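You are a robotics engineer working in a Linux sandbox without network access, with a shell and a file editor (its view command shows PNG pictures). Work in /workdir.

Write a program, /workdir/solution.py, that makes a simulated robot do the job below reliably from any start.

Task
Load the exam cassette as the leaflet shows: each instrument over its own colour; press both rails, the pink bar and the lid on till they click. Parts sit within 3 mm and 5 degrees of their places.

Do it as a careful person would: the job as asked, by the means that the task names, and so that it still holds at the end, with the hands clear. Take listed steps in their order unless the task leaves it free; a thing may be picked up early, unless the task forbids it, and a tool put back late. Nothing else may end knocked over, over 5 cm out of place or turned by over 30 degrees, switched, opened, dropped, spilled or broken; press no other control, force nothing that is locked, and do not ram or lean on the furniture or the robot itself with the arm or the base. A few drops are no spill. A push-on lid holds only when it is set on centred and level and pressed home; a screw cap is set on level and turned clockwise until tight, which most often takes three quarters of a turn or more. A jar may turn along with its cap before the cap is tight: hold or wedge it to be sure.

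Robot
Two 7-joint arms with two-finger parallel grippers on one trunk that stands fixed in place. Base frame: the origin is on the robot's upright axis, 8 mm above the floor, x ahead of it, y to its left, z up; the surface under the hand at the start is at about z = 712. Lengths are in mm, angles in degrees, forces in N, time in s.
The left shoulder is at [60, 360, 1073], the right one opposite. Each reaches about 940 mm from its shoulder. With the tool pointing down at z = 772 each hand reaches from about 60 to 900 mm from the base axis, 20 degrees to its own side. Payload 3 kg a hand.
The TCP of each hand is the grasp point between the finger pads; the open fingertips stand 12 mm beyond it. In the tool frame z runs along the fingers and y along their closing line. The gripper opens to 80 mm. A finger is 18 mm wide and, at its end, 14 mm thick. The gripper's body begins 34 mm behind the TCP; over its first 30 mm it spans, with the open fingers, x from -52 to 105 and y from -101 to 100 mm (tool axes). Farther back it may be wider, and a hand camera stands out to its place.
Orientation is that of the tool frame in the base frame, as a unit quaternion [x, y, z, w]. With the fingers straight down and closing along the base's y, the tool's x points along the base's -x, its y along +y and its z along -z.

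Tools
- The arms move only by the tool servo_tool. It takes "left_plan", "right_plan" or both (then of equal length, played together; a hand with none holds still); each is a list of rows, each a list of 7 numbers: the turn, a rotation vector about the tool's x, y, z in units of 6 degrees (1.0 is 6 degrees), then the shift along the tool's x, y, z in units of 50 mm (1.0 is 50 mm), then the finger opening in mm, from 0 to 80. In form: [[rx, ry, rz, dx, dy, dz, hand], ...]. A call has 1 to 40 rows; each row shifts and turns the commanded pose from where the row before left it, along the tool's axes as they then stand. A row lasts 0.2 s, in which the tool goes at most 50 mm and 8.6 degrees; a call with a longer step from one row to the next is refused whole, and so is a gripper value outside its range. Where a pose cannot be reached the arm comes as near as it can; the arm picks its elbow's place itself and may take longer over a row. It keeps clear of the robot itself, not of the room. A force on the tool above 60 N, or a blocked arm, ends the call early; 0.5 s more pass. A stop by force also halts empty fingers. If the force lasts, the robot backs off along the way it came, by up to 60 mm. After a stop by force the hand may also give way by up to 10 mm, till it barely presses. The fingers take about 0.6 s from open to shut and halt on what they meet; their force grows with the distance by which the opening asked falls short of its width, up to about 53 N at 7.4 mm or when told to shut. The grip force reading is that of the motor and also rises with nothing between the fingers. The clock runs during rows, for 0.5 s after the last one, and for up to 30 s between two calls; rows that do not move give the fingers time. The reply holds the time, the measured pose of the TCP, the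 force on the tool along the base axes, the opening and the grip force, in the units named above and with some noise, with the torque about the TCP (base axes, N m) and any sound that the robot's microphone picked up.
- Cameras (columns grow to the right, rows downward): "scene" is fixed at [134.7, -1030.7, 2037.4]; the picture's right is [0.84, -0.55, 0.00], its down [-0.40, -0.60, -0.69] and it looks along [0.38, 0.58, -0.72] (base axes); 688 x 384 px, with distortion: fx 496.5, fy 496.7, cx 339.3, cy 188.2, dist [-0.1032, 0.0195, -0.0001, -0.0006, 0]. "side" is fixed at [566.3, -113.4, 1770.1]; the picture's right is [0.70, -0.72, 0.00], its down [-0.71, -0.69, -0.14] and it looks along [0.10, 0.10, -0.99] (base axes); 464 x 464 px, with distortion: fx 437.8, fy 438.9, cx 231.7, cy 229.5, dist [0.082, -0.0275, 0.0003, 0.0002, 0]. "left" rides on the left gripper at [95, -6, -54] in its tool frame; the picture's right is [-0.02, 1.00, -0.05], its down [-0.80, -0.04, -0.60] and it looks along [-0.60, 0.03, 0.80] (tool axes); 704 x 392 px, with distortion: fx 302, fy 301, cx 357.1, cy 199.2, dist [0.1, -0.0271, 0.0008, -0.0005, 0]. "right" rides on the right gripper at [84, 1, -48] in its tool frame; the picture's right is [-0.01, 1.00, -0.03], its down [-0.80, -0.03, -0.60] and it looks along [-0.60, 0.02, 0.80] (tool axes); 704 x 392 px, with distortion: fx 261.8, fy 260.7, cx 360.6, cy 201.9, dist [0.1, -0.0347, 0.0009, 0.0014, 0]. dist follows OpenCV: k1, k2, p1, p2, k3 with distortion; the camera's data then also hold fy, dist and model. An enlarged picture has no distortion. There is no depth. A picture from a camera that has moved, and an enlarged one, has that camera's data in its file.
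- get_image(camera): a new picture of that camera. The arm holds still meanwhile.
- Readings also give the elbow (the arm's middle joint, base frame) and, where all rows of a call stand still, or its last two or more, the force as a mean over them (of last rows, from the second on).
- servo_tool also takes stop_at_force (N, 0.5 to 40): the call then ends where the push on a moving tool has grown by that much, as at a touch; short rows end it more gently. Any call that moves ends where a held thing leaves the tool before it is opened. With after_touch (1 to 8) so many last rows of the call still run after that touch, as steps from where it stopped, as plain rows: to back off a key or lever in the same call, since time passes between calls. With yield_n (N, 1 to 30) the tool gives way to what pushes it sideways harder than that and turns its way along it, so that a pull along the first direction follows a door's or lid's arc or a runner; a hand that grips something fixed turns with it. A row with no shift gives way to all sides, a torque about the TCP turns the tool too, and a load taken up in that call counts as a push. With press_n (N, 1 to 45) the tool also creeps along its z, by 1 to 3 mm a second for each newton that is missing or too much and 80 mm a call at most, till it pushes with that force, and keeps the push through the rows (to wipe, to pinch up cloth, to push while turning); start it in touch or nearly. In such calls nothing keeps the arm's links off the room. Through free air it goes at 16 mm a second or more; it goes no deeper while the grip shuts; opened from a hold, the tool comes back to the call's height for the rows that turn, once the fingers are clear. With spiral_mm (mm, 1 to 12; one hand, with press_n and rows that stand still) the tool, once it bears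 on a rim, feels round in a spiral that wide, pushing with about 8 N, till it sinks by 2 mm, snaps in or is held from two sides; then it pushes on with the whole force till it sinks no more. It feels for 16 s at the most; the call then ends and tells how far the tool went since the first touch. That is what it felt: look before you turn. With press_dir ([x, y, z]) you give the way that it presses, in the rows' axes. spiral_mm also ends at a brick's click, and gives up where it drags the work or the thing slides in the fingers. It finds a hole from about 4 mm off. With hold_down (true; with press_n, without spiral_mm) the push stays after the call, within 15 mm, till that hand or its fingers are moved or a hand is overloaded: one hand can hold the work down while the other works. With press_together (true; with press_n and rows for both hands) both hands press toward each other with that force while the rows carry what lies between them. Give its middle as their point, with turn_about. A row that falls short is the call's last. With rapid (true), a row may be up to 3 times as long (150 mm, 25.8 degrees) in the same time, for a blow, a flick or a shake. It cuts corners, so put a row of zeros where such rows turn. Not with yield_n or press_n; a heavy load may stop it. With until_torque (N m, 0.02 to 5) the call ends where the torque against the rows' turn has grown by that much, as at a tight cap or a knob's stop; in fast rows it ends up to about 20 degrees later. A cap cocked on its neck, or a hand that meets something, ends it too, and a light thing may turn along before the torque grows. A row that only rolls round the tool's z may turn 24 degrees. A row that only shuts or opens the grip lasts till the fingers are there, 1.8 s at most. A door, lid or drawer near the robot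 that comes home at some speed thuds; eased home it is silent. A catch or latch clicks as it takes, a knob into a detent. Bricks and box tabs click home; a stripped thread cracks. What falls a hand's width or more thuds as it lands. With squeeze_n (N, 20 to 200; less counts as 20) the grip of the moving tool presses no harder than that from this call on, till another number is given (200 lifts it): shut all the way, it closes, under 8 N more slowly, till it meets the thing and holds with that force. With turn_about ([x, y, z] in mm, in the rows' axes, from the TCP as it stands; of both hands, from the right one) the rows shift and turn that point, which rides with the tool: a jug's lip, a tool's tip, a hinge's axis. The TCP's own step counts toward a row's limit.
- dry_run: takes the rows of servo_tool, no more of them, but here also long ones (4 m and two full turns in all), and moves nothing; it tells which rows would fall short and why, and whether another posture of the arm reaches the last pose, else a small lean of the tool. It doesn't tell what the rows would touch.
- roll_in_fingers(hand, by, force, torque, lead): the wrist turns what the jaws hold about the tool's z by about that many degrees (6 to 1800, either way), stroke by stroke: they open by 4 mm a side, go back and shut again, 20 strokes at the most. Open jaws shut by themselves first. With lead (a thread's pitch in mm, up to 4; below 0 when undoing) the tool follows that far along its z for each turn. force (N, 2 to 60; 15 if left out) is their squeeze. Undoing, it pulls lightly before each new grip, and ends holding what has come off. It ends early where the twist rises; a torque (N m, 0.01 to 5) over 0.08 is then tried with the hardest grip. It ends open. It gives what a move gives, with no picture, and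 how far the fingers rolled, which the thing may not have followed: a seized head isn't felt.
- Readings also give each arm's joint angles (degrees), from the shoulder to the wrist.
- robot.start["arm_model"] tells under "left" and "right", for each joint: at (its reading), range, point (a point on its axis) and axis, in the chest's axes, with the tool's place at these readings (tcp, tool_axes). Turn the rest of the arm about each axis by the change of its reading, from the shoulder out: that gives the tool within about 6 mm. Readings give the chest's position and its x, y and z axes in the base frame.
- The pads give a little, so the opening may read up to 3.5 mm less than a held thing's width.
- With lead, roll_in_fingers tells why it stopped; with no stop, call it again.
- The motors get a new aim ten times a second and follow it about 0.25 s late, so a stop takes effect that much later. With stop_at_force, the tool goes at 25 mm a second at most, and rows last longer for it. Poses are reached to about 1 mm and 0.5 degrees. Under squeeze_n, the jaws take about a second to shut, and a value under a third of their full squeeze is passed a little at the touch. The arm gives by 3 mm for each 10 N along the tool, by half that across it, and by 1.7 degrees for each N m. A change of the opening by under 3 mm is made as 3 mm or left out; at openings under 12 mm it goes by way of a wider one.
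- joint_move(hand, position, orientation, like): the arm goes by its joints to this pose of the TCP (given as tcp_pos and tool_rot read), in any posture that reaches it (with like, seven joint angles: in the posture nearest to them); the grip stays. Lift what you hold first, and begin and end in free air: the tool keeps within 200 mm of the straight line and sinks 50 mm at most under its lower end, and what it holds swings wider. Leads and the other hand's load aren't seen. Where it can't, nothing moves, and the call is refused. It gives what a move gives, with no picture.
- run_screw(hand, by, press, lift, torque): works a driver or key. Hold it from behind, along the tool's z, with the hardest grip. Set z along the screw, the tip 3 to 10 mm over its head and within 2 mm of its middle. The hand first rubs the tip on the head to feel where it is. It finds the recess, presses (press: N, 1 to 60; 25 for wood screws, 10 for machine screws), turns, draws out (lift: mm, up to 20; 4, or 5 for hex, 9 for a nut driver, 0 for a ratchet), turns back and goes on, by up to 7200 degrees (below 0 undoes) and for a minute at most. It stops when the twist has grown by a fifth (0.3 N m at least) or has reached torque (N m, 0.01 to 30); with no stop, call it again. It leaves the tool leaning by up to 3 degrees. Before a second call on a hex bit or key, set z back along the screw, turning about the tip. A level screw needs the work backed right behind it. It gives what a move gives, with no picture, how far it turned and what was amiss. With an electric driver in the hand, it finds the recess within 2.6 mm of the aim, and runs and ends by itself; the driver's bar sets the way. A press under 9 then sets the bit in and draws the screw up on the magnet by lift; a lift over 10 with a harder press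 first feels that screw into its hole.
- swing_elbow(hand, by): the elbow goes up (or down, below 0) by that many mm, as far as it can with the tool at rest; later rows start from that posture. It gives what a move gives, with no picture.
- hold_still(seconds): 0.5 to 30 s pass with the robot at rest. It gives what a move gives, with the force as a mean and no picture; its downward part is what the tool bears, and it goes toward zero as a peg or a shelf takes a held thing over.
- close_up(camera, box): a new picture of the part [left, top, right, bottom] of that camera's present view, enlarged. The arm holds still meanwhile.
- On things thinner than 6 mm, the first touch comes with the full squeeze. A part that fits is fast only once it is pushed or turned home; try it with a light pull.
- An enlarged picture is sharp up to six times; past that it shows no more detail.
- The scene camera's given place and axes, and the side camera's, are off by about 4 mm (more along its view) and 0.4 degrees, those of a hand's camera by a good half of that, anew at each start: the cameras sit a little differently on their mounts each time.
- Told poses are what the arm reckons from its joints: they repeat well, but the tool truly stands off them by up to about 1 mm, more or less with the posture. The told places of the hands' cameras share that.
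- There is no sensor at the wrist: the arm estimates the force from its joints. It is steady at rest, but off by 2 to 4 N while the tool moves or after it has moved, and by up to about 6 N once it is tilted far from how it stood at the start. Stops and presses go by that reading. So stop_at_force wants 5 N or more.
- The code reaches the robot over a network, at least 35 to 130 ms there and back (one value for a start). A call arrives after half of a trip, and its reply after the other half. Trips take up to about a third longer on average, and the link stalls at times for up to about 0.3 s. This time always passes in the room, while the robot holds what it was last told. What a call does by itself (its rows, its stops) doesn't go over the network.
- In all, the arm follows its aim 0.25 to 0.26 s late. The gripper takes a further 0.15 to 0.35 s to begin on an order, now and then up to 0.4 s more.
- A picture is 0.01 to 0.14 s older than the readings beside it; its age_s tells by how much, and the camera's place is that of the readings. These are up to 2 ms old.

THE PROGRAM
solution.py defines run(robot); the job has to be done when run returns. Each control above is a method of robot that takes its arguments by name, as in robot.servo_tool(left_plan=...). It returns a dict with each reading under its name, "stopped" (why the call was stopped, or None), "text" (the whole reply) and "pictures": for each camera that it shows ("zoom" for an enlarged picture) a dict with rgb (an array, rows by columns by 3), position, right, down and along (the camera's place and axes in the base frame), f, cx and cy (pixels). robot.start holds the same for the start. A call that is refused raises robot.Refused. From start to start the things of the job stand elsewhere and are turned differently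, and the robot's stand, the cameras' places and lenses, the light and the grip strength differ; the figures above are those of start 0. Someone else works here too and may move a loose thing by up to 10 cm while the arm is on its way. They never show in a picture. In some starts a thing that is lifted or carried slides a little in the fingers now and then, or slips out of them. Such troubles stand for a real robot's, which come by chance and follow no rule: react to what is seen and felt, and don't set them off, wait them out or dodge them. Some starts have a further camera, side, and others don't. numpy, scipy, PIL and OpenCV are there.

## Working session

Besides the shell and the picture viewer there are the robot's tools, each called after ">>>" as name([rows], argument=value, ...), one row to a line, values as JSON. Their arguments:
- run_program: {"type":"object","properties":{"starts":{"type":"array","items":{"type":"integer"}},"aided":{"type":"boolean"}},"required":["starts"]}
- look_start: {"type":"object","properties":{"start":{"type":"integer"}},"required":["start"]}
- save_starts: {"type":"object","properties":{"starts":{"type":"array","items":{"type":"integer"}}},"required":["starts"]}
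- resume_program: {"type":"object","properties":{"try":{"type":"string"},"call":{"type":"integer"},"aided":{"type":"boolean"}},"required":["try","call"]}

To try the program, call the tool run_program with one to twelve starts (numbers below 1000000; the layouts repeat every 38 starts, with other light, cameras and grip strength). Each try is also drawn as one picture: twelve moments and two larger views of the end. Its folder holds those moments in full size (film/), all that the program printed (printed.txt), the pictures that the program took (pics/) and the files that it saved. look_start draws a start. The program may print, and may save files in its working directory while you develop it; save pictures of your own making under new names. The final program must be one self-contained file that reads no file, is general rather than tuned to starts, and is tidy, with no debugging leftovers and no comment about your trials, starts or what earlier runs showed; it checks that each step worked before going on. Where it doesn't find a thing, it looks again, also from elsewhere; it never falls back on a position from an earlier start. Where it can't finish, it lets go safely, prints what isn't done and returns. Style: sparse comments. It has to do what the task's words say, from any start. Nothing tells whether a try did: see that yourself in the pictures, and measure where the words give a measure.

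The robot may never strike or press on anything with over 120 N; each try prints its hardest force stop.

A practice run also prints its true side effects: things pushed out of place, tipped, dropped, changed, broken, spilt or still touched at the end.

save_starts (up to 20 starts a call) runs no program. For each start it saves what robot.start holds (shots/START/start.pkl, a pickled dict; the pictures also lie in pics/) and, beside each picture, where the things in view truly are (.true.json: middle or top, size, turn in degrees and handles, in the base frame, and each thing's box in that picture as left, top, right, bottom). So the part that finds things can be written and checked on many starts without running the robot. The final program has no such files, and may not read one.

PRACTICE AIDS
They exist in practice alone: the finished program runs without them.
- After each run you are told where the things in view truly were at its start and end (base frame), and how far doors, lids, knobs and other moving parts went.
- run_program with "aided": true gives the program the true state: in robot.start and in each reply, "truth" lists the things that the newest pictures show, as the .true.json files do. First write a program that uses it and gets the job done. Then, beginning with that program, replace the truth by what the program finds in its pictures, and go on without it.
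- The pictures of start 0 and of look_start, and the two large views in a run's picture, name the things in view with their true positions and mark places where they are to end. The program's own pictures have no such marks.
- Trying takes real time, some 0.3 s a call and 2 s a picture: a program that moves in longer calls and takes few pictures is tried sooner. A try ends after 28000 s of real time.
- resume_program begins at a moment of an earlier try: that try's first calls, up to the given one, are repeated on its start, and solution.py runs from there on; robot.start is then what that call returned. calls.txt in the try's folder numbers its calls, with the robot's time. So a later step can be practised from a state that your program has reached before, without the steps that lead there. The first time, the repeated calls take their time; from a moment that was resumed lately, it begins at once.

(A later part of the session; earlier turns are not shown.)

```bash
    def covers(self, but=None):
        return [(self.cassette.blocks, self.cassette.pose)] + [
            (part.blocks, self.cassette.pose * part.seat) for part in self.cassette.contents if part is not but]

    def obstacles(self, but=None):
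        inside = [self.cassette.hull] + [part.seat(part.hull) for part in self.cassette.contents]
        combs = grid((-48, -37, 37, 48), range(-16, 17, 4), [6]) * self.cassette.scale
        racks = [part.origin(combs) for part in self.parts if not part.clicks and part.origin is not None]
        return np.vstack([self.cassette.pose(np.vstack(inside)), *racks, *[part.pose(part.hull) for part in self.loose(but)]])

    def calibrate(self, arm, rough):
        """Measures the cassette from four sides, together with how the arm's camera really sits."""
        views, seen = [], []
        strip = rough.pose(grid((-115, 115), (-65, 65), (-10, 20)))
        for yaw, distance, lean in ((-60, 190, 0), (0, 260, 22), (60, 190, 0), (0, 170, 0)):
            yaw += heading(arm.outward(rough.pose.p) if yaw else rough.pose.y)
            self.go(arm, arm.view_pose(rough.pose.p, distance, yaw, self.floor, lean)[1])
            views.append(arm.shoot(strip))
            seen.append(spot_strip(views[-1], rough.pose.p, 180))
        sightings = [(view, found) for view, found in zip(views, seen) if found]
        if len(sightings) < 2:
            return None
        middle, _ = crossing([view for view, _ in sightings], [found.pose(Z * FLOOR) for _, found in sightings])
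        view, found = sightings[-1]
        start = Pose(middle - Z * FLOOR, found.pose.R)
        size = found.scale * norm(middle - view.pose.p) / norm(found.pose(Z * FLOOR) - view.pose.p)
        fingers = arm.shoot(arm.pose(grid((-12, 12), (-62, 62), (-12, 16))))
        fingers.tool = None

        def unpack(x):
            arm.camera.fix[:] = x[5:]
            return start.nudged([*x[:3], 0, 0, x[3]]), size * (1 + x[4] / 100)

        def misses(x):
            pose, scale = unpack(x)
            return np.concatenate([all_misses(matches, pose, scale / cassette.scale), all_misses([pads] * 3, arm.pose)])

        x = np.zeros(11)
        for window in (7, 5, 5, 3, 2, 1, 0.7):
            cassette = Cassette(*unpack(x), found.order)
            matches = match_all(cassette, cassette.pose, views, window)
            pads = Match(fingers, finger_pads(arm.gap), arm.pose, window)
            x = solve(misses, x, vec(10, 10, 15, 3, 4, 2.5, 2.5, 4, 0.25, 0.25, 0.25), window * 0.6)
        cassette = Cassette(*unpack(x), found.order)
        if agreement(matches, cassette.pose) > 0.75:
            return cassette
        arm.camera.fix[:] = 0
        return None

    def find_cassette(self):
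        waiting = list(self.arms)
        for x, y in ((620, -130), (620, 130), (560, -330), (560, 330), (480, -60), (620, -130), (620, 130)):
            scout = self.arms[y > 0]
            self.go(scout, Pose((x, y, 1020), aim(0)))
            found = spot_strip(scout.shoot(), vec(x + 150, y, 725), 400)
            while found and waiting:
                self.floor = found.pose.p[2] + 70
                found = self.calibrate(waiting[0], found)
                if found:
                    waiting.pop(0)
                    self.adopt(found)
            if not waiting:
                return
        raise Stuck("the cassette is not to be seen")

    def adopt(self, cassette):
        known = self.cassette
        if known and norm(known.pose.p - cassette.pose.p) < 4:
            pose = level((known.pose.p + cassette.pose.p) / 2, heading(known.pose.x + cassette.pose.x))
            cassette = Cassette(pose, (known.scale + cassette.scale) / 2, cassette.order)
            self.home = None
        self.cassette, self.home = cassette, self.home or cassette.pose
        self.floor = self.home.p[2] + RIM + 12

    def sweep(self, turned=0):
        """Views of the whole board."""
        stations = [(-260, -10), (-260, -150), (0, -150), (0, 0), (260, -150), (260, 20)]
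        return [view for x, y in stations for view in self.look([self.home((x, y, 0))], 280, [heading(self.home.y) + turned])]

    def sightings(self, part, views):
        """The likeliest places of the part in the views, the best first."""
        height = self.home.p[2] + (part.stand if part.clicks else 12)
        found = []
        for view in views:
            eye, ray = view.pose.p, view.pose.z
            for score, pose in spot(view, part, eye + ray * (height - eye[2]) / ray[2], 280):
                place = self.home.local(pose.p)
                printed = (abs(self.cassette.pose.local(pose.p)[:2]) < (100, 70)).all()
                on_lid = any(isinstance(lid, Lid) and norm(lid.pose.p - pose.p) < 130 for lid in self.loose(part))
                if abs(place[0]) < 520 and -300 < place[1] < 170:
                    found.append((0.6 * printed + 0.4 * on_lid - score * (-unit(pose.p - eye)[2]) ** 0.5, pose))
        places = []
        for _, pose in sorted(found, key=first):
            if all((abs(other.local(pose.p)) > np.maximum(0.6 * part.half, 18)).any() for other in places):
                places.append(pose)
        return places

    def track_cassette(self, views, covers=(), poses=None):
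        pose, share = fit(self.cassette, poses or [self.cassette.pose], views, PLANAR, covers)
        if share > 0.55:
            self.cassette.pose = pose
        return share > 0.55

    def check_cassette(self):
        cassette = self.cassette
        for distance, turned in ((210, 0), (330, 0), (330, 45), (330, -45)):
            for view in self.look([cassette.pose.p], distance, [heading(self.home.y) + turned]):
                if self.track_cassette([view]):
                    return
                rail = Rail(cassette.scale)
                streaks = spot(view, rail, cassette.pose.p + Z * (12 if cassette.contents else FLOOR), 260)
                poses = [level((*(pose * seat.inv()).p[:2], cassette.pose.p[2]), heading(pose.x * (pose.x @ cassette.pose.x)))
                         for _, pose in streaks for seat in rail.seats]
                strip = spot_strip(view, cassette.pose.p, 260)
                if self.track_cassette([view], poses=[strip.pose] + poses if strip else poses):
                    return
        raise Stuck("the cassette is not to be seen")

    def inspect(self, part, guess, again=True):
        """Measures the part from two sides, if it lies near guess."""
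        sides = [guess.p + flat(axes(guess.x, Z)[:, 1]) * part.distance * s for s in (-0.28, 0.28)]
        views = self.look(sides, part.distance, (heading(guess.x), heading(-guess.x)))
        if not views:
            return False
        if norm(guess.p - self.cassette.pose.p) < 110:
            self.track_cassette(views, [(part.blocks, guess)])
        taken = [self.cassette.pose(other.seat.p) for other in self.cassette.contents]
        starts = itertools.chain([guess], guesses(part, views, guess.p, part.half.max() + 110))
        starts = (pose for pose in starts if all(norm(pose.p - place) > 10 for place in taken))
        pose, share = fit(part, itertools.islice(starts, 30), views, FREE, self.covers())
        if share < 0.6 or not self.could_lie(pose):
            return False
        self.note(part, pose)
        if again and (norm(pose.p - guess.p) > 35 or abs(pose.x @ guess.x) < 0.9):
            return self.inspect(part, part.pose, False)
        for other in self.loose(part):
            if norm(other.pose.p - pose.p) < part.half[0] + 15:
                beside, share = fit(other, [other.pose], views, FREE, [*self.covers(), (part.blocks, pose)])
                other.pose = other.settled(beside) if share > 0.7 else other.pose
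        return True

    def could_lie(self, pose):
        """Tells a part from the print on the cassette's floor."""
        place = self.cassette.pose.local(pose.p)
        return (FLOOR + 3 if (abs(place[:2]) < (100, 80)).all() else -9) < place[2] < 70

    def note(self, part, pose):
        for twin in self.loose(part):
            if twin.name == part.name and norm(twin.pose.p - pose.p) < 16:
                twin.pose = None if part.pose is None or norm(part.pose.p - pose.p) < 16 else part.pose
        part.pose = part.settled(pose)

    def locate(self, part):
        if part.pose is not None and self.inspect(part, part.pose):
            return
        for turned in (0, 50, -50):
            if any(self.inspect(part, guess) for guess in self.sightings(part, self.sweep(turned))[:4]):
                return
        raise Stuck(f"the {part.name} is not to be seen")

    def check_hold(self, arm, views, give=IN_HAND):
        """Measures how the load sits in the fingers."""
        slides = itertools.product((0, 3), (0, 10, -10, 22, -22), (0, 8, -8))
        starts = (arm.pose.nudged([x, 0, z, 0, pitch, 0]) * arm.hold for z, pitch, x in slides)
        pose, share = fit(arm.load, starts, views, give, enough=0.7, windows=(4, 2.5, 1.5, 0.8))
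        if share > 0.5:
            arm.hold = arm.pose.inv() * pose
        return share > 0.5


# ---------------------------------------------------------------- the job

class Job(Bench):
    PULL = 130

    def survey(self):
        self.find_cassette()
        scale, order = self.cassette.scale, list(self.cassette.order)
        self.work = self.home * Pose(-Y * self.PULL * scale)
        instruments = [Instrument(scale, colour, SLOTS[order.index(i)]) for i, colour in enumerate(COLOURS)]
        instruments[0].turns = (Pose(),)
        self.parts = [Rail(scale), Rail(scale), *instruments, Bar(scale), Lid(scale)]
        views = self.sweep()
        for part in self.parts[::-1]:
            twins = sum(other.name == part.name for other in self.loose())
            for pose in self.sightings(part, views)[twins:twins + 1]:
                part.pose = part.origin = pose if part.clicks or pose.x @ self.home.y > 0 else pose * HALF_TURN

    def free_seats(self, part):
        taken = [other.seat.p for other in self.cassette.contents]
        return [seat * way for seat in part.seats for way in part.turns if all(norm(seat.p - p) > 1 for p in taken)]

    def plan(self, part, pose, onward, holds=None):
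        """The best (cost, arm, tool pose, width) to take the part at pose; onward rates what follows."""
        obstacles = self.obstacles(part)
        obstacles = obstacles[np.argsort(norm(obstacles - pose.p))[:3000]]
        best = (np.inf, None, None, None)
        for cost, tool, width in part.grasps(pose, holds):
            if cost >= best[0]:
                break
            if tool(HAND_CORNERS)[:, 2].min() < self.home.p[2] + 5:
                continue
            cost += 4 * max(0, -clearance(tool, width + 5, obstacles))
            for arm in self.arms:
                total = cost + arm.strain(tool) + 0.4 * (arm is not self.busy)
                if total < best[0]:
                    total += onward(arm, tool.inv() * pose)
                    best = min(best, (total, arm, tool, width), key=first)
        return best

    def best_goal(self, arm, hold, goals):
        """The (cost, index) of the goal that suits this hold best."""
        rim = self.cassette.pose(self.cassette.hull)
        costs = []
        for rank, goal in enumerate(goals):
            tool = goal * hold.inv()
            strain = arm.strain(tool)
            costs.append(strain + 0.1 * rank if strain < np.inf and clearance(tool, 300, rim) > 3 else np.inf)
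        return min(zip(costs, itertools.count()), default=(np.inf, None))

    def toward(self, goals):
        return lambda arm, hold: self.best_goal(arm, hold, goals)[0]

    def spots(self, part):
        """Free places on the board from which one arm can take the part to its seat."""
        scale = self.cassette.scale
        places = [self.home * Pose((x * side * scale, y * scale, part.stand))
                  for y in (-165, -125) for x in (235, 280) for side in (-1, 1)]
        places = [part.origin] if isinstance(part, Lid) else sorted(places, key=lambda pose: norm(pose.p - part.pose.p))
        others = np.vstack([other.pose(other.hull) for other in self.loose(part)] + [self.work(self.cassette.hull)])
        room = abs(part.hull).max(0)[:2] + (5, 5 if isinstance(part, Lid) else 24)
        onward = self.toward([self.work * seat for seat in self.free_seats(part)])
        rated = [(round(self.plan(part, pose, onward)[0] / 2, 0), pose) for pose in places
                 if not (abs(pose.local(others)[:, :2]) < room).all(1).any()]
        return [pose * way for cost, pose in sorted(rated, key=first) if cost < np.inf for way in Part.turns]

    def pick(self, part, plan):
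        cost, arm, tool, width = plan
        if cost == np.inf:
            raise Stuck(f"the {part.name} is out of reach")
        grip = part.pose.inv() * tool
        room = clearance(tool, width + 5, self.obstacles(part))
        arm.opening = width + np.clip(5 + room, 5, part.play)
        self.go(arm, tool + Z * 40)
        pose, share = fit(part, [part.pose], [arm.shoot()], PLANAR, self.covers(), windows=(3, 1.5, 0.8))
        if share < 0.45:
            raise Mishap(f"the {part.name} is no longer where it was")
        tool = pose * grip
        arm.move(tool + axes(tool.y, Z)[:, 2] * 20)
        short = arm.feel(tool)
        if short > 7:
            raise Mishap(f"something is in the way of the {part.name}")
        if arm.stopped:
            arm.move(arm.pose + Z * 0.7)
        elif abs(short) > 0.6:
            arm.move(tool)
        opening = arm.opening
        arm.fingers(0, part.squeeze)
        if not -2.5 < arm.gap - width < 4:
            arm.fingers(opening)
            raise Mishap(f"the fingers missed the {part.name}")
        hold = arm.pose.inv() * pose
        hold = hold.turned(swing(hold.x, unit(hold.x * vec(1, 0, 1))))
        arm.load, arm.hold, arm.clicked = part, hold + -Y * hold.p[1], False
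        return arm

    def let_go(self, arm, play):
        part = arm.load
        part.pose = arm.pose * arm.hold
        arm.fingers(arm.gap + play)
        self.withdraw(arm)

    def withdraw(self, arm):
        arm.move(arm.raised(arm.pose, self.floor), 12)

    def put_down(self, arm, goals):
        cost, index = self.best_goal(arm, arm.hold, goals)
        goal = goals[index] if cost < np.inf else arm.load.pose
        self.go(arm, goal * arm.hold.inv() + Z * 25)
        self.check_hold(arm, [arm.shoot()])
        arm.move(goal * arm.hold.inv() + Z * 14)
        arm.feel(goal * arm.hold.inv() + Z * -6, 2)
        self.let_go(arm, arm.load.play)

    def set_aside(self, part):
        spots = self.spots(part)
        self.put_down(self.pick(part, self.plan(part, part.pose, self.toward(spots))), spots)

    def passing(self, giver, hold):
        """Poses of both tools at which the other hand takes the load by its other two faces."""
        near = self.home(-Y * 150)
        middle = vec(near[0] - near[1] * self.home.x[0] / self.home.x[1], 0, self.floor + 62)
        down = unit(-Y * giver.sign - Z)
        top = unit(-Y * giver.sign + Z)
        R = axes(np.cross(top if hold.z[1] > -0.5 else -top, down), down)
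        tool = Pose(middle - R @ hold.p, R)
        return tool, self.taking(tool * hold, tool.x, top)

    def taking(self, pose, away, top):
        face = max((pose.z, -pose.z, pose.y, -pose.y), key=lambda normal: normal @ top)
        over = Pose(pose.p, axes(-pose.x * (pose.x @ away), face))
        return over * Pose((48 * self.cassette.scale, 0, TIP - 3.5), FACING_DOWN)

    def turn_up(self, part):
        """Gives a part that lies on the wrong face a quarter turn, by passing it from hand to hand."""
        def onward(arm, hold):
            giving, taking = self.passing(arm, hold)
            return arm.strain(giving) + self.other(arm).strain(taking)

        giver = self.pick(part, self.plan(part, part.pose, onward, (72, 94)))
        taker = self.other(giver)
        self.withdraw(giver)
        self.check_hold(giver, [giver.shoot()], (6, 0.5, 3, 15, 6, 0.7))
        giving, taking = self.passing(giver, giver.hold)
        self.go(giver, giving)
        self.busy, taker.opening = None, 40
        taker.travel(taking * Pose((60, 0, -110)), self.floor)
        taker.move(taking * Pose(-Z * 50), 25)
        self.check_hold(giver, [giver.shoot(), taker.shoot()], (6, 3, 3, 15, 6, 2))
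        taking = self.taking(giver.pose * giver.hold, giver.pose.x, -taking.z)
        taker.move(taking * Pose(-Z * 25))
        if taker.feel(taking) < 3:
            taker.fingers(0)
        if not 8 < taker.gap < 2 * part.half[1:].max() + 2:
            taker.fingers(40)
            taker.move(taking * Pose((60, 0, -110)), 25)
            raise Mishap(f"the other hand missed the {part.name}")
        taker.load, taker.hold = part, taker.pose.inv() * giver.pose * giver.hold
        giver.fingers(45)
        giver.move(giver.pose * Pose(-Z * 35))
        giver.move(giver.pose * Pose((60, 0, -90)), 25)
        self.put_down(taker, self.spots(part))

    def hover(self, arm, seat, height):
        """Holds the load over its seat, measures both, and gives the tool pose that joins them."""
        self.go(arm, self.cassette.pose * seat * arm.hold.inv() + Z * height)
        view = arm.shoot()
        if not self.check_hold(arm, [view]):
            raise Mishap(f"the {arm.load.name} sits badly in the fingers")
        if not isinstance(arm.load, Lid) and not self.track_cassette([view], [(arm.load.blocks, arm.pose * arm.hold)]):
            raise Mishap("the cassette is no longer where it was")
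        return self.cassette.pose * seat * arm.hold.inv()

    def lay_in(self, arm, seat):
        """Lowers an instrument over its notches as far as there is room for the fingers."""
        part = arm.load
        tool = self.hover(arm, seat, 40)
        obstacles = self.obstacles(part)
        height = next((h for h in range(1, 30) if clearance(tool + Z * h, arm.gap + 4, obstacles) > 0.8), 30)
        arm.feel(tool + Z * height)
        self.check_hold(arm, [arm.shoot()])
        arm.settle(self.cassette.pose * seat * arm.hold.inv() + Z * (arm.pose.p - tool.p)[2])
        self.let_go(arm, 4)
        part.pose = self.cassette.pose * seat

    def press_in(self, arm, seat):
        part = arm.load
        entry = max(RIM * part.scale - seat.p[2] + part.stand, 0) + 4
        for aside in (0, 0, 1, -1):
            tool = self.hover(arm, seat, entry + 8) + self.cassette.pose.x * aside
            arm.settle(tool + Z * entry)
            if entry > 25 and arm.feel(tool + Z * 11) < 2:
                arm.settle(tool + Z * 11)
            if arm.stopped or arm.feel(tool + Z * -3, 2) > 7:
                continue
            for force in (12, 20, 30, 38, 45, 45):
                if not arm.clicked:
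                    arm.press(force)
            arm.press(2)
            if arm.clicked:
                part.clicked = True
                arm.move(arm.pose + Z * 0.8)
                self.let_go(arm, 10)
                return
        raise Mishap(f"the {part.name} does not go home")

    def is_seated(self, part):
        pose = self.cassette.pose.inv() * part.pose
        for seat in self.free_seats(part):
            if norm(pose.p - seat.p) < 2.5 and pose.x @ seat.x > 0.998 and part.clicked == part.clicks:
                part.seat = seat
                self.cassette.contents.append(part)
        return part.seat is not None

    def install(self, part):
        self.locate(part)
        if self.is_seated(part):
            return True
        if part.pose.z[2] < 0.7:
            self.turn_up(part)
            return False
        if isinstance(part, Lid):
            self.check_cassette()
        seats = self.free_seats(part)
        goals = [self.cassette.pose * seat for seat in seats]
        plan = self.plan(part, part.pose, self.toward(goals))
        if plan[0] == np.inf:
            self.set_aside(part)
            return False
        arm = self.pick(part, plan)
        seat = seats[self.best_goal(arm, plan[2].inv() * part.pose, goals)[1]]
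        (self.press_in if part.clicks else self.lay_in)(arm, seat)
        if isinstance(part, Lid):
            self.floor += 25
        return False

    def fetch_cassette(self):
        """Draws the cassette to the front of the board, where the fingers can come straight down into it."""
        self.check_cassette()
        cassette = self.cassette
        if norm(cassette.pose.p - self.work.p) < 10 and cassette.pose.x @ self.work.x > 0.997:
            return True
        way = [cassette.pose + (self.work.p - cassette.pose.p) * t for t in (0.25, 0.5, 0.75)] + [self.work]
        for part in self.loose():
            points = part.pose(part.hull)
            inside = (abs(cassette.pose.local(part.pose.p)[:2]) < vec(107, 93) * cassette.scale).all()
            if not inside and any((abs(pose.local(points)[:, :2] + (0, 10)) < vec(114, 108) * cassette.scale).all(1).any()
                                  for pose in way):
                self.locate(part)
                (self.turn_up if part.pose.z[2] < 0.7 else self.set_aside)(part)
                return False
        grips = [Pose(vec(0, -91.6, RIM - 3) * cassette.scale, way.R @ FACING_DOWN) for way in Part.turns]
        strain, arm, grip = min([(arm.strain(cassette.pose * grip) + arm.strain(self.work * grip) + (arm is not self.busy),
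                                  arm, grip) for arm in self.arms for grip in grips], key=first)
        if strain == np.inf:
            raise Stuck("the cassette is out of reach")
        arm.opening = 16
        self.go(arm, cassette.pose * grip + Z * 30)
        if self.track_cassette([arm.shoot()]) and arm.feel(cassette.pose * grip) < 4:
            arm.fingers(0)
            if 1 < arm.gap < 6:
                arm.follow(arm.path(arm.pose, self.work * cassette.pose.inv() * arm.pose, 5), stop_at_force=20)
                cassette.pose = level((*(arm.pose * grip.inv()).p[:2], cassette.pose.p[2]), heading(self.work.x))
            arm.fingers(16)
        self.withdraw(arm)
        return False

    def return_cassette(self):
        """Pushes the closed cassette back to where it stood."""
        lid, cassette = self.parts[-1], self.cassette
        distance = -self.home.local(cassette.pose.p)[1]
        if distance < 10:
            return True
        tool = Pose(cassette.pose((0, -96.5 * cassette.scale - 17, 28)), aim(heading(self.home.y)))
        end = tool + self.home.y * (distance + 8)
        arm = min(self.arms, key=lambda arm: arm.strain(end) + (arm is not self.busy))
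        arm.opening = 80
        self.go(arm, tool + Z * 35)
        if arm.feel(tool) < 3:
            arm.follow(arm.path(arm.pose, end, 5), stop_at_force=20)
            arm.move(arm.pose + self.home.y * -12)
            lid.pose = lid.pose + self.home.y * distance
        self.withdraw(arm)
        self.locate(lid)
        cassette.pose = lid.pose * lid.seat.inv()
        return False

    def free_hands(self):
        for arm in self.arms:
            with contextlib.suppress(Mishap):
                if arm.load:
                    part = arm.load
                    self.put_down(arm, [part.pose] if part.pose.z[2] < 0.7 or not isinstance(part, (Rail, Bar)) else self.spots(part))
            if arm.load:
                with contextlib.suppress(Mishap):
                    arm.feel(arm.pose + Z * (self.home.p[2] - arm.pose.p[2]))
                    self.let_go(arm, 10)
            self.withdraw(arm)

    def until_done(self, step, *arguments):
        for _ in range(10):
            try:
                if step(*arguments):
                    return
            except Mishap as mishap:
                print(f"Trying again: {mishap}.")
                self.free_hands()
                if step == self.install and not self.parts[-1].clicked:
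                    self.until_done(self.fetch_cassette)
        raise Stuck("a step kept failing")

    def do(self):
        self.survey()
        self.until_done(self.fetch_cassette)
        for part in self.parts:
            self.until_done(self.install, part)
        self.until_done(self.return_cassette)


def run(robot):
    job = Job(robot)
    try:
        job.do()
        print("The cassette is loaded and closed.")
    except (Stuck, Mishap, robot.Refused) as reason:
        missing = [part.name for part in job.parts if part.seat is None] if job.parts else ["everything"]
        print(f"Stopped: {reason}. Not done: {', '.join(missing) or 'putting the cassette back'}.")
        job.free_hands()
    for arm in job.arms:
        with contextlib.suppress(Mishap, robot.Refused):
            arm.travel(arm.rest, job.floor)
E
sed -i 's/^import itertools/import contextlib\nimport itertools/' src/a_geom.py
cat > dev/debug.py <<'E'


# ---- development only
import pickle, sys, traceback
np.set_printoptions(suppress=True, linewidth=200, precision=1)
LOG = dict(shots=[], fits=[]); OUT = []; CALLS = [0]; JOB = [None]
_print = print
def say(*a): OUT.append(f'[{CALLS[0]}] ' + ' '.join(str(x) for x in a))
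def print(*a): say('##', *a); _print(f'[{CALLS[0]}]', *a)
def _shoot(self, tool, gap, points=None, old=Camera.shoot):
    v = old(self, tool, gap, points); CALLS[0] += 1; v.n = CALLS[0]
    LOG['shots'].append(dict(n=v.n, side=self.name, pic={a: b for a, b in v.lens.items() if a != 'rgb'}, p=tool.p, R=tool.R, gap=gap, fix=v.fix, zoom=points is not None))
    return v
Camera.shoot = _shoot
def _read(self, reply, old=Arm.read):
    if hasattr(self, 'pose'): CALLS[0] += 1
    old(self, reply)
    extra = [l[:170] for l in reply['text'].split('\n') if not l.startswith(('left_', 'right_', 'chest', 'clock', 'left joints', 'right joints')) and 'as much as was asked' not in l]
    if extra and CALLS[0]: say('  text', self.side, extra, 'gap', self.gap)
Arm.read = _read
def _feel(self, pose, step=5, old=Arm.feel):
    r = old(self, pose, step); say('  feel', self.side, sys._getframe(1).f_code.co_name, round(r, 1), 'STOP' if self.stopped else '', (self.pose.p - pose.p) @ JOB[0].home.R); return r
Arm.feel = _feel
def _press(self, force, old=Arm.press):
    z = self.pose.p[2]; old(self, force); say('  press', force, round(self.pose.p[2] - z, 1), self.clicked)
Arm.press = _press
def _fingers(self, opening, squeeze=200, old=Arm.fingers):
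    old(self, opening, squeeze); say('  fingers', self.side, round(opening, 1), self.gap)
Arm.fingers = _fingers
def fit(shape, poses, views, give, covers=(), old=fit, **kw):
    used = []
    def gen():
        for p in poses: used.append(p); yield p
    pose, share = old(shape, gen(), views, give, covers, **kw)
    name = getattr(shape, 'name', 'cassette'); who = sys._getframe(1).f_code.co_name
    d = used[0].inv() * pose if pose is not None else Pose()
    say('  fit', who, name, [v.n for v in views], f'{share:.2f} x{len(used)}', d.p, turn_of(d.R))
    LOG['fits'].append(dict(who=who, name=name, views=[v.n for v in views], share=share, starts=[(p.p, p.R) for p in used], pose=pose and (pose.p, pose.R), give=give, kw=kw, k=shape.scale,
                            covers=[(b, p.p, p.R) for b, p in covers], contents=[(c.name, c.seat.p, c.seat.R) for c in getattr(shape, 'contents', [])]))
    return pose, share
def _wrap(name, before=None, after=None):
    old = getattr(Job, name)
    def f(self, *a):
        if before: say(name, *before(self, *a))
        r = old(self, *a)
        if after: say(name, *after(self, r, *a))
        return r
    setattr(Job, name, f)
def _loc(j, pose): return 'none' if pose is None else f'{j.home.local(pose.p)} yaw {heading(pose.x) - heading(j.home.x):.0f} tilt {np.degrees(np.arccos(min(1, pose.z[2]))):.0f}'
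_wrap('calibrate', after=lambda j, r, arm, _: (arm.side, r and (r.pose.p, round(heading(r.pose.x), 2), round(r.scale, 4), r.order), arm.camera.fix))
_wrap('survey', after=lambda j, r: [f'\n      {p.name} {_loc(j, p.pose)}' for p in j.parts])
_wrap('pick', lambda j, p, plan: (p.name, _loc(j, p.pose), f'cost {plan[0]:.1f}', *((plan[1].side, 'lean', round(norm(plan[1].twist(plan[2])[0])), 'yaw', round(plan[1].twist(plan[2])[1]), 'at', plan[2].local(p.pose.p)) if plan[1] else ())))
_wrap('is_seated', after=lambda j, r, p: (p.name, r, *min(((j.cassette.pose.local(p.pose.p) - s.p, turn_of((j.cassette.pose * s * w).R.T @ p.pose.R)) for s in p.seats for w in p.turns), key=lambda e: norm(e[0]) + norm(e[1]))))
for _n in ('turn_up', 'set_aside'): _wrap(_n, lambda j, p: (p.name,))
_wrap('fetch_cassette', after=lambda j, r: (r, _loc(j, j.cassette.pose)))
_wrap('return_cassette', after=lambda j, r: (r, _loc(j, j.cassette.pose)))
_wrap('let_go', lambda j, arm, play: (arm.load.name, _loc(j, arm.pose * arm.hold)))
_wrap('do', lambda j: (JOB.__setitem__(0, j) or '',))
def run(robot, old=run):
    try:
        old(robot)
    finally:
        open('trace.txt', 'w').write('\n'.join(OUT) + '\n'); pickle.dump(LOG, open('log.pkl', 'wb'))
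E
cat > mk.sh <<'E'
#!/bin/bash
cd /workdir
if [ "$1" = final ]; then cat src/*.py > solution.py; else cat src/*.py dev/debug.py "$@" > solution.py; fi
python3 -c "import ast;ast.parse(open('solution.py').read())" && wc -l solution.py
E
chmod +x mk.sh; ./mk.sh; export OMP_NUM_THREADS=1; python3 dev/m6.py | grep rail: | cut -c1-90; python3 - <<'E'
import sys; sys.path.insert(0,'dev')
from lay import *
M=np.array([[*a.camera.mount.p,np.degrees(np.arccos(a.camera.mount.z[2])),a.camera.lens['f']] for s in range(38) for a in (Arm(R0(s),'left'),Arm(R0(s),'right'))]); print(M.min(0),M.max(0))
E
```

```text
1395 solution.py
    rail:0.92*,0.90*,0.24 pink:0.64*,0.22,0.15 lid:0.55*,0.31,0.29 red :0.77*,0.15,0.15 or
    rail:0.87*,0.80,0.26 pink:0.81*,0.16,0.14 lid:0.70*,0.34,0.32 red :0.79*,0.15,0.14 ora
    rail:0.89*,0.25,0.22 pink:0.70* lid:0.73*,0.40,0.37 red :0.55*,0.13 oran:0.87*,0.42,0.
    rail:0.88*,0.75*,0.21 pink:0.66*,0.26,0.14 lid:0.68*,0.27,0.25 red :0.87*,0.17,0.17 or
    rail:0.92*,0.86*,0.26 pink:0.77*,0.24,0.16 lid:0.70*,0.35,0.33 red :0.87*,0.18,0.15 or
    rail:0.70,0.49*,0.19 pink:0.83*,0.20,0.13 lid:0.63*,0.47,0.39 red :0.79*,0.15,0.15 ora
    rail:0.80*,0.80*,0.23 pink:0.65*,0.19 lid:0.65*,0.40,0.36 red :0.90*,0.26,0.18 oran:0.
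    rail:0.80*,0.78*,0.21 pink:0.69*,0.31 lid:0.56*,0.49,0.29 red :0.64* oran:0.82*,0.41,0
[ 82.3         -4.92178998 -54.82788214  29.40132182 244.5       ] [ 94.8          6.3        -47.8         39.33159856 323.6       ]
```

>>> run_program(starts=[9,0])

```text
start 9: the program ran to its end; ended at 365 s after 244 calls; force stops 0; side effects: none; picture: runs/013_start9/film.png
truly, at the start (base frame, mm): mouth mirror middle [822.0, 137.0, 732.0], turned -102.0 degrees; sickle explorer middle [838.0, 264.0, 732.0], turned 78.0 degrees; pocket gauge middle [799.0, 77.0, 732.0], turned -102.0 degrees; gum curette middle [831.0, 233.0, 732.0], turned 78.0 degrees; spoon excavator middle [825.0, 202.0, 732.0], turned -102.0 degrees; amalgam packer middle [805.0, 108.0, 732.0], turned -102.0 degrees; liner applicator middle [844.0, 295.0, 732.0], turned 78.0 degrees; composite paddle middle [818.0, 170.0, 732.0], turned -102.0 degrees; notched rail middle [577.0, -299.0, 728.0], turned 76.0 degrees; notched rail middle [622.0, -308.0, 728.0], turned -102.0 degrees; hold-down bar middle [648.0, -35.0, 725.0], turned 75.0 degrees; slotted cassette lid middle [757.0, -337.0, 733.0], turned -102.0 degrees; exam cassette middle [782.0, -75.0, 738.0], turned -102.0 degrees; cassette set-up board middle [758.0, -70.0, 725.0], turned -102.0 degrees
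truly, at the end (base frame, mm): mouth mirror middle [684.0, 28.0, 736.0], turned 82.0 degrees; sickle explorer middle [838.0, 264.0, 732.0], turned 78.0 degrees; pocket gauge middle [799.0, 77.0, 732.0], turned -102.0 degrees; gum curette middle [831.0, 233.0, 732.0], turned 78.0 degrees; spoon excavator middle [825.0, 202.0, 732.0], turned -102.0 degrees; amalgam packer middle [805.0, 108.0, 732.0], turned -102.0 degrees; liner applicator middle [844.0, 295.0, 732.0], turned 78.0 degrees; composite paddle middle [818.0, 170.0, 732.0], turned -102.0 degrees; notched rail middle [698.0, -59.0, 732.0], turned 78.0 degrees; notched rail middle [618.0, -42.0, 732.0], turned -102.0 degrees; hold-down bar middle [710.0, 173.0, 725.0], turned 78.0 degrees; slotted cassette lid middle [757.0, -336.0, 733.0], turned -102.0 degrees
[144] Trying again: something is in the way of the red instrument.
[156] Trying again: something is in the way of the red instrument.
[168] Trying again: something is in the way of the red instrument.
[180] Trying again: something is in the way of the red instrument.
[192] Trying again: something is in the way of the red instrument.
[202] Trying again: the red instrument is no longer where it was.
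[214] Trying again: something is in the way of the red instrument.
[226] Trying again: something is in the way of the red instrument.
[236] Trying again: the red instrument is no longer where it was.
[240] Stopped: a step kept failing. Not done: red instrument, orange instrument, yellow instrument, green instrument, blue instrument, purple instrument, black instrument, white instrument, pink bar, lid.

start 0: the program ran to its end; ended at 443 s after 300 calls; force stops 0; side effects: none; picture: runs/013_start0/film.png
truly, at the start (base frame, mm): mouth mirror middle [774.0, 184.0, 733.0], turned -76.0 degrees; sickle explorer middle [741.0, 274.0, 733.0], turned 104.0 degrees; pocket gauge middle [780.0, 120.0, 733.0], turned -76.0 degrees; gum curette middle [733.0, 305.0, 733.0], turned 104.0 degrees; spoon excavator middle [748.0, 243.0, 733.0], turned -76.0 degrees; amalgam packer middle [772.0, 151.0, 733.0], turned -76.0 degrees; liner applicator middle [725.0, 335.0, 733.0], turned 104.0 degrees; composite paddle middle [756.0, 212.0, 733.0], turned -76.0 degrees; notched rail middle [730.0, -314.0, 726.0], turned 110.0 degrees; notched rail middle [792.0, -301.0, 729.0], turned -76.0 degrees; hold-down bar middle [688.0, -95.0, 725.0], turned 104.0 degrees; slotted cassette lid middle [924.0, -267.0, 733.0], turned -76.0 degrees; exam cassette middle [831.0, -22.0, 738.0], turned -76.0 degrees; cassette set-up board middle [808.0, -28.0, 725.0], turned -76.0 degrees
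truly, at the end (base frame, mm): mouth mirror middle [703.0, 27.0, 737.0], turned 106.0 degrees; sickle explorer middle [741.0, 274.0, 733.0], turned 104.0 degrees; pocket gauge middle [780.0, 120.0, 733.0], turned -76.0 degrees; gum curette middle [733.0, 305.0, 733.0], turned 104.0 degrees; spoon excavator middle [749.0, 243.0, 733.0], turned -76.0 degrees; amalgam packer middle [772.0, 151.0, 733.0], turned -76.0 degrees; liner applicator middle [725.0, 335.0, 733.0], turned 104.0 degrees; composite paddle middle [756.0, 212.0, 733.0], turned -76.0 degrees; notched rail middle [672.0, -65.0, 733.0], turned 105.0 degrees; notched rail middle [752.0, -44.0, 733.0], turned -75.0 degrees; hold-down bar middle [622.0, 158.0, 725.0], turned 104.0 degrees; slotted cassette lid middle [924.0, -267.0, 733.0], turned -76.0 degrees
[196] Trying again: something is in the way of the red instrument.
[208] Trying again: something is in the way of the red instrument.
[220] Trying again: something is in the way of the red instrument.
[232] Trying again: something is in the way of the red instrument.
[244] Trying again: something is in the way of the red instrument.
[256] Trying again: something is in the way of the red instrument.
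[268] Trying again: something is in the way of the red instrument.
[280] Trying again: something is in the way of the red instrument.
[292] Trying again: something is in the way of the red instrument.
[296] Stopped: a step kept failing. Not done: red instrument, orange instrument, yellow instrument, green instrument, blue instrument, purple instrument, black instrument, white instrument, pink bar, lid.
```

```bash
cd /workdir && ls && ls runs && wc -l src/*.py && cat src/a_geom.py src/b_cam.py src/c_arm.py
```

```text
dev
mk.sh
old
out
pics
runs
shots
solution.py
src
start0
003_start0
004_start0
005_start0
006_start0
007_start0
008_start0
008_start1
008_start13
008_start19
008_start20
008_start28
008_start4
008_start45
009_start9
010_start9
011_start9
012_start9
013_start0
013_start9
  110 src/a_geom.py
   81 src/b_cam.py
  132 src/c_arm.py
  134 src/d_fit.py
  252 src/e_parts.py
   82 src/f_find.py
  541 src/g_job.py
 1332 total
"""Loads the exam cassette: two rails, eight instruments, the hold-down bar and the lid."""
import contextlib
import itertools
import re

import cv2
import numpy as np
from scipy.optimize import least_squares, linear_sum_assignment
from scipy.spatial.transform import Rotation

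X, Y, Z = np.eye(3)


# ---------------------------------------------------------------- geometry

def first(items):
    return items[0]


def vec(*values):
    return np.array(values, float)


def norm(v):
    return np.linalg.norm(v, axis=-1)


def unit(v):
    return v / np.maximum(norm(v), 1e-9)[..., None]


def flat(v):
    return v * vec(1, 1, 0)


def turn(degrees):
    return Rotation.from_rotvec(degrees, degrees=True).as_matrix()


def turn_of(R):
    return Rotation.from_matrix(R).as_rotvec(degrees=True)


def heading(v):
    return np.degrees(np.arctan2(v[1], v[0]))


def wrap(angle, period=360):
    return (angle + period / 2) % period - period / 2


def swing(a, b):
    """The shortest turn, as a rotation vector, that takes direction a to direction b."""
    axis = np.cross(a, b)
    return unit(axis) * np.degrees(np.arctan2(norm(axis), a @ b))


def grid(xs, ys, zs):
    return np.array(list(itertools.product(xs, ys, zs)), float)


def cloud(low, high, spacing=4):
    """Points all over the top and the bottom of a box."""
    xs, ys = (np.linspace(low[i], high[i], int((high[i] - low[i]) / spacing) + 2) for i in (0, 1))
    return grid(xs, ys, {low[2], high[2]})


def axes(x, z):
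    """Axes with x as given and z as near to the given one as it can be."""
    y = unit(np.cross(z, x))
    return np.column_stack([unit(x), y, np.cross(unit(x), y)])


class Pose:
    def __init__(self, p=(0, 0, 0), R=None):
        self.p = np.array(p, float)
        self.R = np.eye(3) if R is None else R
        self.x, self.y, self.z = self.R.T

    def __call__(self, points):
        return np.asarray(points, float) @ self.R.T + self.p

    def __mul__(self, other):
        return Pose(self(other.p), self.R @ other.R)

    def __add__(self, shift):
        return Pose(self.p + shift, self.R)

    def inv(self):
        return Pose(-self.p @ self.R, self.R.T)

    def local(self, points):
        return (points - self.p) @ self.R

    def nudged(self, six):
        return self * Pose(six[:3], turn(six[3:6]))

    def turned(self, degrees, about=None):
        about = self.p if about is None else about
        R = turn(degrees)
        return Pose(about + R @ (self.p - about), R @ self.R)


def level(p, yaw):
    return Pose(p, turn(Z * yaw))


HALF_TURN = level((0, 0, 0), 180)


# ---------------------------------------------------------------- cameras

def told_pose(picture):
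    axes = np.column_stack([picture["right"], picture["down"], picture["along"]])
    return Pose(picture["position"], Rotation.from_matrix(axes).as_matrix())


def to_pixels(lens, points):
    depth = np.maximum(points[..., 2], 1)
    x, y = points[..., 0] / depth, points[..., 1] / depth
    if "dist" in lens:
        k1, k2, p1, p2, k3 = lens["dist"]
        r = np.minimum(x * x + y * y, 3)
        gain = 1 + r * (k1 + r * (k2 + r * k3))
        x, y = (x * gain + 2 * p1 * x * y + p2 * (r + 2 * x * x),
                y * gain + 2 * p2 * x * y + p1 * (r + 2 * y * y))
    return np.stack([lens["cx"] + lens["f"] * x, lens["cy"] + lens.get("fy", lens["f"]) * y], -1)


def balanced(rgb):
    """The picture scaled so that its prevailing light grey becomes (1, 1, 1)."""
    pixels = rgb[::4, ::4].reshape(-1, 3) + 1.0
    pixels = pixels[pixels.max(1) < 250] if (pixels.max(1) < 250).mean() > 0.2 else pixels
    pixels = pixels[pixels.min(1) >= np.percentile(pixels.min(1), 65)]
    tint = np.log(pixels / pixels[:, 1:2])
    grey = np.median(tint, 0)
    for width in (0.12, 0.08, 0.05):
        weight = np.exp(-(norm(tint - grey) / width) ** 2) + 1e-9
        grey = weight @ tint / weight.sum()
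    return (rgb / (weight @ pixels / weight.sum())).astype(np.float32)


class View:
    """One picture, with the place of the camera and of the hand that carries it."""

    def __init__(self, picture, fix=None, tool=None, gap=80):
        self.lens, self.tool, self.gap = picture, tool, gap
        self.fix = np.zeros(6) if fix is None else fix
        self.told = told_pose(picture)
        self.rgb = cv2.GaussianBlur(balanced(picture["rgb"]), (0, 0), 0.7)
        self.size = vec(*self.rgb.shape[1::-1])

    @property
    def pose(self):
        return self.told.nudged(self.fix)

    def project(self, points):
        return to_pixels(self.lens, self.pose.local(points))

    def shows(self, points, border=3):
        uv = self.project(points)
        ahead = self.pose.local(points)[..., 2] > 10
        return ahead & (uv >= border).all(-1) & (uv < self.size - border - 1).all(-1)

    def sample(self, uv):
        maps = np.atleast_2d(uv[..., 0]).astype(np.float32), np.atleast_2d(uv[..., 1]).astype(np.float32)
        colours = cv2.remap(self.rgb, *maps, cv2.INTER_LINEAR, borderMode=cv2.BORDER_REPLICATE)
        return colours.reshape(*uv.shape[:-1], 3)

    def colour_at(self, points):
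        return np.where(self.shows(points, 0)[..., None], self.sample(self.project(points)), 1)


class Camera:
    def __init__(self, robot, name, tool):
        self.robot, self.name = robot, name
        self.lens = robot.start["pictures"][name]
        self.mount = tool.inv() * told_pose(self.lens)
        self.fix = np.zeros(6)

    def shoot(self, tool, gap, points=None):
        """A new view, enlarged to the given points if there are any."""
        if points is None:
            return View(self.robot.get_image(camera=self.name)["pictures"][self.name], self.fix, tool, gap)
        uv = to_pixels(self.lens, (tool * self.mount).nudged(self.fix).local(points))
        size = vec(*self.lens["rgb"].shape[1::-1]) - 1
        low = np.clip(uv.min(0), 0, size - 60)
        corners = [int(v) for v in (*low, *np.clip(uv.max(0), low + 60, size))]
        return View(self.robot.close_up(camera=self.name, box=corners)["pictures"]["zoom"], self.fix, tool, gap)


# ---------------------------------------------------------------- arms

TIP = 12.2
FACING_DOWN = turn(X * 180)
HAND = [((-32, -101, -110), (32, 101, -34)), ((-52, -25, -110), (112, 25, -34))]
HAND_CORNERS = np.vstack([grid(*zip(*block)) for block in HAND])


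class Stuck(Exception):
    pass


class Mishap(Exception):
    """A step went wrong in a way that calls for another look and another try."""


def aim(yaw, direction=-Z):
    """Tool axes with the fingers along direction; at yaw 0 the camera is on the robot's side."""
    return turn(swing(-Z, unit(direction))) @ turn(Z * (yaw + 180)) @ FACING_DOWN


def clearance(tool, opening, points):
    """About how far the hand stays from the nearest of the points."""
    points = tool.local(points)
    points[:, 1] = abs(points[:, 1])
    blocks = finger(opening) + [box(*block) for block in HAND]
    return min((points @ block[:, :3].T - block[:, 3]).max(1).min() for block in blocks)


class Arm:
    STRETCH = 712
    WRIST_BACK, WRIST_ASIDE = 207, 88

    def __init__(self, robot, side):
        self.robot, self.side = robot, side
        self.sign = 1 if side == "left" else -1
        self.shoulder = vec(*robot.start["chest position"]) + robot.start["arm_model"][side]["point"][0]
        self.rest = Pose((450, 450 * self.sign, 950), aim(0))
        self.opening, self.load, self.hold, self.clicked = 80, None, None, False
        self.read(robot.start)
        self.camera = Camera(robot, side, self.pose)

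    def read(self, reply):
        side = self.side
        self.pose = Pose(reply[side + "_tcp_pos"], Rotation.from_quat(reply[side + "_tool_rot"]).as_matrix())
        self.gap, self.stopped = reply[side + "_finger_gap"], reply["stopped"]
        self.clicked |= bool(re.search("heard:.*(snap|click)", reply["text"]))

    def shoot(self, points=None):
        return self.camera.shoot(self.pose, self.gap, points)

    def outward(self, p):
        return unit(flat(p - self.shoulder))

    def twist(self, pose):
        """The lean of the tool, its yaw within the wrist's range, and how far that is from mid-range."""
        lean = swing(-Z, pose.z)
        middle = heading(self.outward(pose.p - pose.z * self.WRIST_BACK)) - 45 * self.sign
        off = wrap(heading(-turn(-lean) @ pose.x) - middle)
        return lean, middle + off, abs(off)

    def strain(self, pose):
        """How awkward a tool pose is for this arm; infinite if it is out of reach."""
        to_shoulder = pose.local(self.shoulder) + Z * self.WRIST_BACK
        slack = self.STRETCH - np.hypot(to_shoulder[2], norm(to_shoulder[:2]) - self.WRIST_ASIDE)
        twist = self.twist(pose)[2] if slack > 0 else 180
        return max(0, 1 - slack / 16) * 3 + (twist / 150) ** 4 if twist < 152 else np.inf

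    def view_pose(self, target, distance, yaw, floor, lean=0):
        """The least awkward tool pose whose camera sees target, with its strain."""
        sight = self.camera.mount.p + distance * turn(-Y * 31) @ Z
        options = []
        for extra in range(0, 50, 5):
            R = aim(yaw, self.outward(target) * np.tan(np.radians(lean + extra)) - Z)
            pose = self.raised(Pose(target - R @ sight, R), floor)
            options.append((self.strain(pose) + extra / 10, pose))
        return min(options, key=first)

    def raised(self, pose, floor):
        outline = [HAND_CORNERS, grid((-9, 9), (-self.opening / 2 - 15, self.opening / 2 + 15), [TIP])]
        if self.load:
            outline.append(self.hold(self.load.hull))
        return pose + Z * max(0, floor - pose(np.vstack(outline))[:, 2].min())

    def path(self, a, b, step):
        (lean0, yaw0, _), (lean1, yaw1, _) = self.twist(a), self.twist(b)
        count = int(max(norm(b.p - a.p) / step, np.hypot(norm(lean1 - lean0), yaw1 - yaw0) / 6.5)) + 1
        return [Pose(a.p + t * (b.p - a.p), turn(lean0 + t * (lean1 - lean0)) @ aim(yaw0 + t * (yaw1 - yaw0)))
                for t in np.arange(1, count + 1) / count]

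    def follow(self, poses, **options):
        steps = [a.inv() * b for a, b in zip([self.pose, *poses], poses)]
        rows = [[float(v) for v in (*turn_of(step.R) / 6, *step.p / 50, self.opening)] for step in steps]
        for start in range(0, len(rows), 40):
            self.read(self.robot.servo_tool(**{self.side + "_plan": rows[start:start + 40]}, **options))
            if self.stopped:
                break
        if self.load and (self.gap < 5 or re.search("left|slip|lost", (self.stopped or "").replace("left hand", ""))):
            part, self.load = self.load, None
            part.pose = level((*(self.pose * self.hold).p[:2], part.pose.p[2]), heading((self.pose * self.hold).x))
            raise Mishap(f"the {part.name} slipped out")

    def move(self, pose, step=15):
        self.follow(self.path(self.pose, pose, step) + [pose])

    def travel(self, pose, floor):
        """Goes to pose, with the hand and its load above floor on the way."""
        up, over = self.raised(self.pose, floor), self.raised(pose, floor)
        across = [self.raised(p, floor) for p in self.path(up, over, 25 if self.load else 36)]
        self.follow(self.path(self.pose, up, 15) + [up] + across + self.path(over, pose, 15) + [pose])
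        if self.stopped or norm(self.pose.p - pose.p) > 8:
            raise Mishap(f"the {self.side} arm fell short")

    def settle(self, pose):
        for _ in range(3):
            if norm(self.pose.p - pose.p) > 0.5 or norm(turn_of(self.pose.R.T @ pose.R)) > 0.25:
                self.move(pose, 10)

    def feel(self, pose, step=5):
        """Goes toward pose until something pushes back; tells how far from it the tool ends."""
        way = unit(pose.p - self.pose.p)
        self.follow(self.path(self.pose, pose, step), stop_at_force=7)
        return (pose.p - self.pose.p) @ way

    def press(self, force):
        self.follow([self.pose] * 10, press_n=force, press_dir=[float(v) for v in -self.pose.R[2]])

    def fingers(self, opening, squeeze=200):
        self.opening, self.load = min(opening, 80), None
        self.follow([self.pose] * 3, squeeze_n=squeeze)
```

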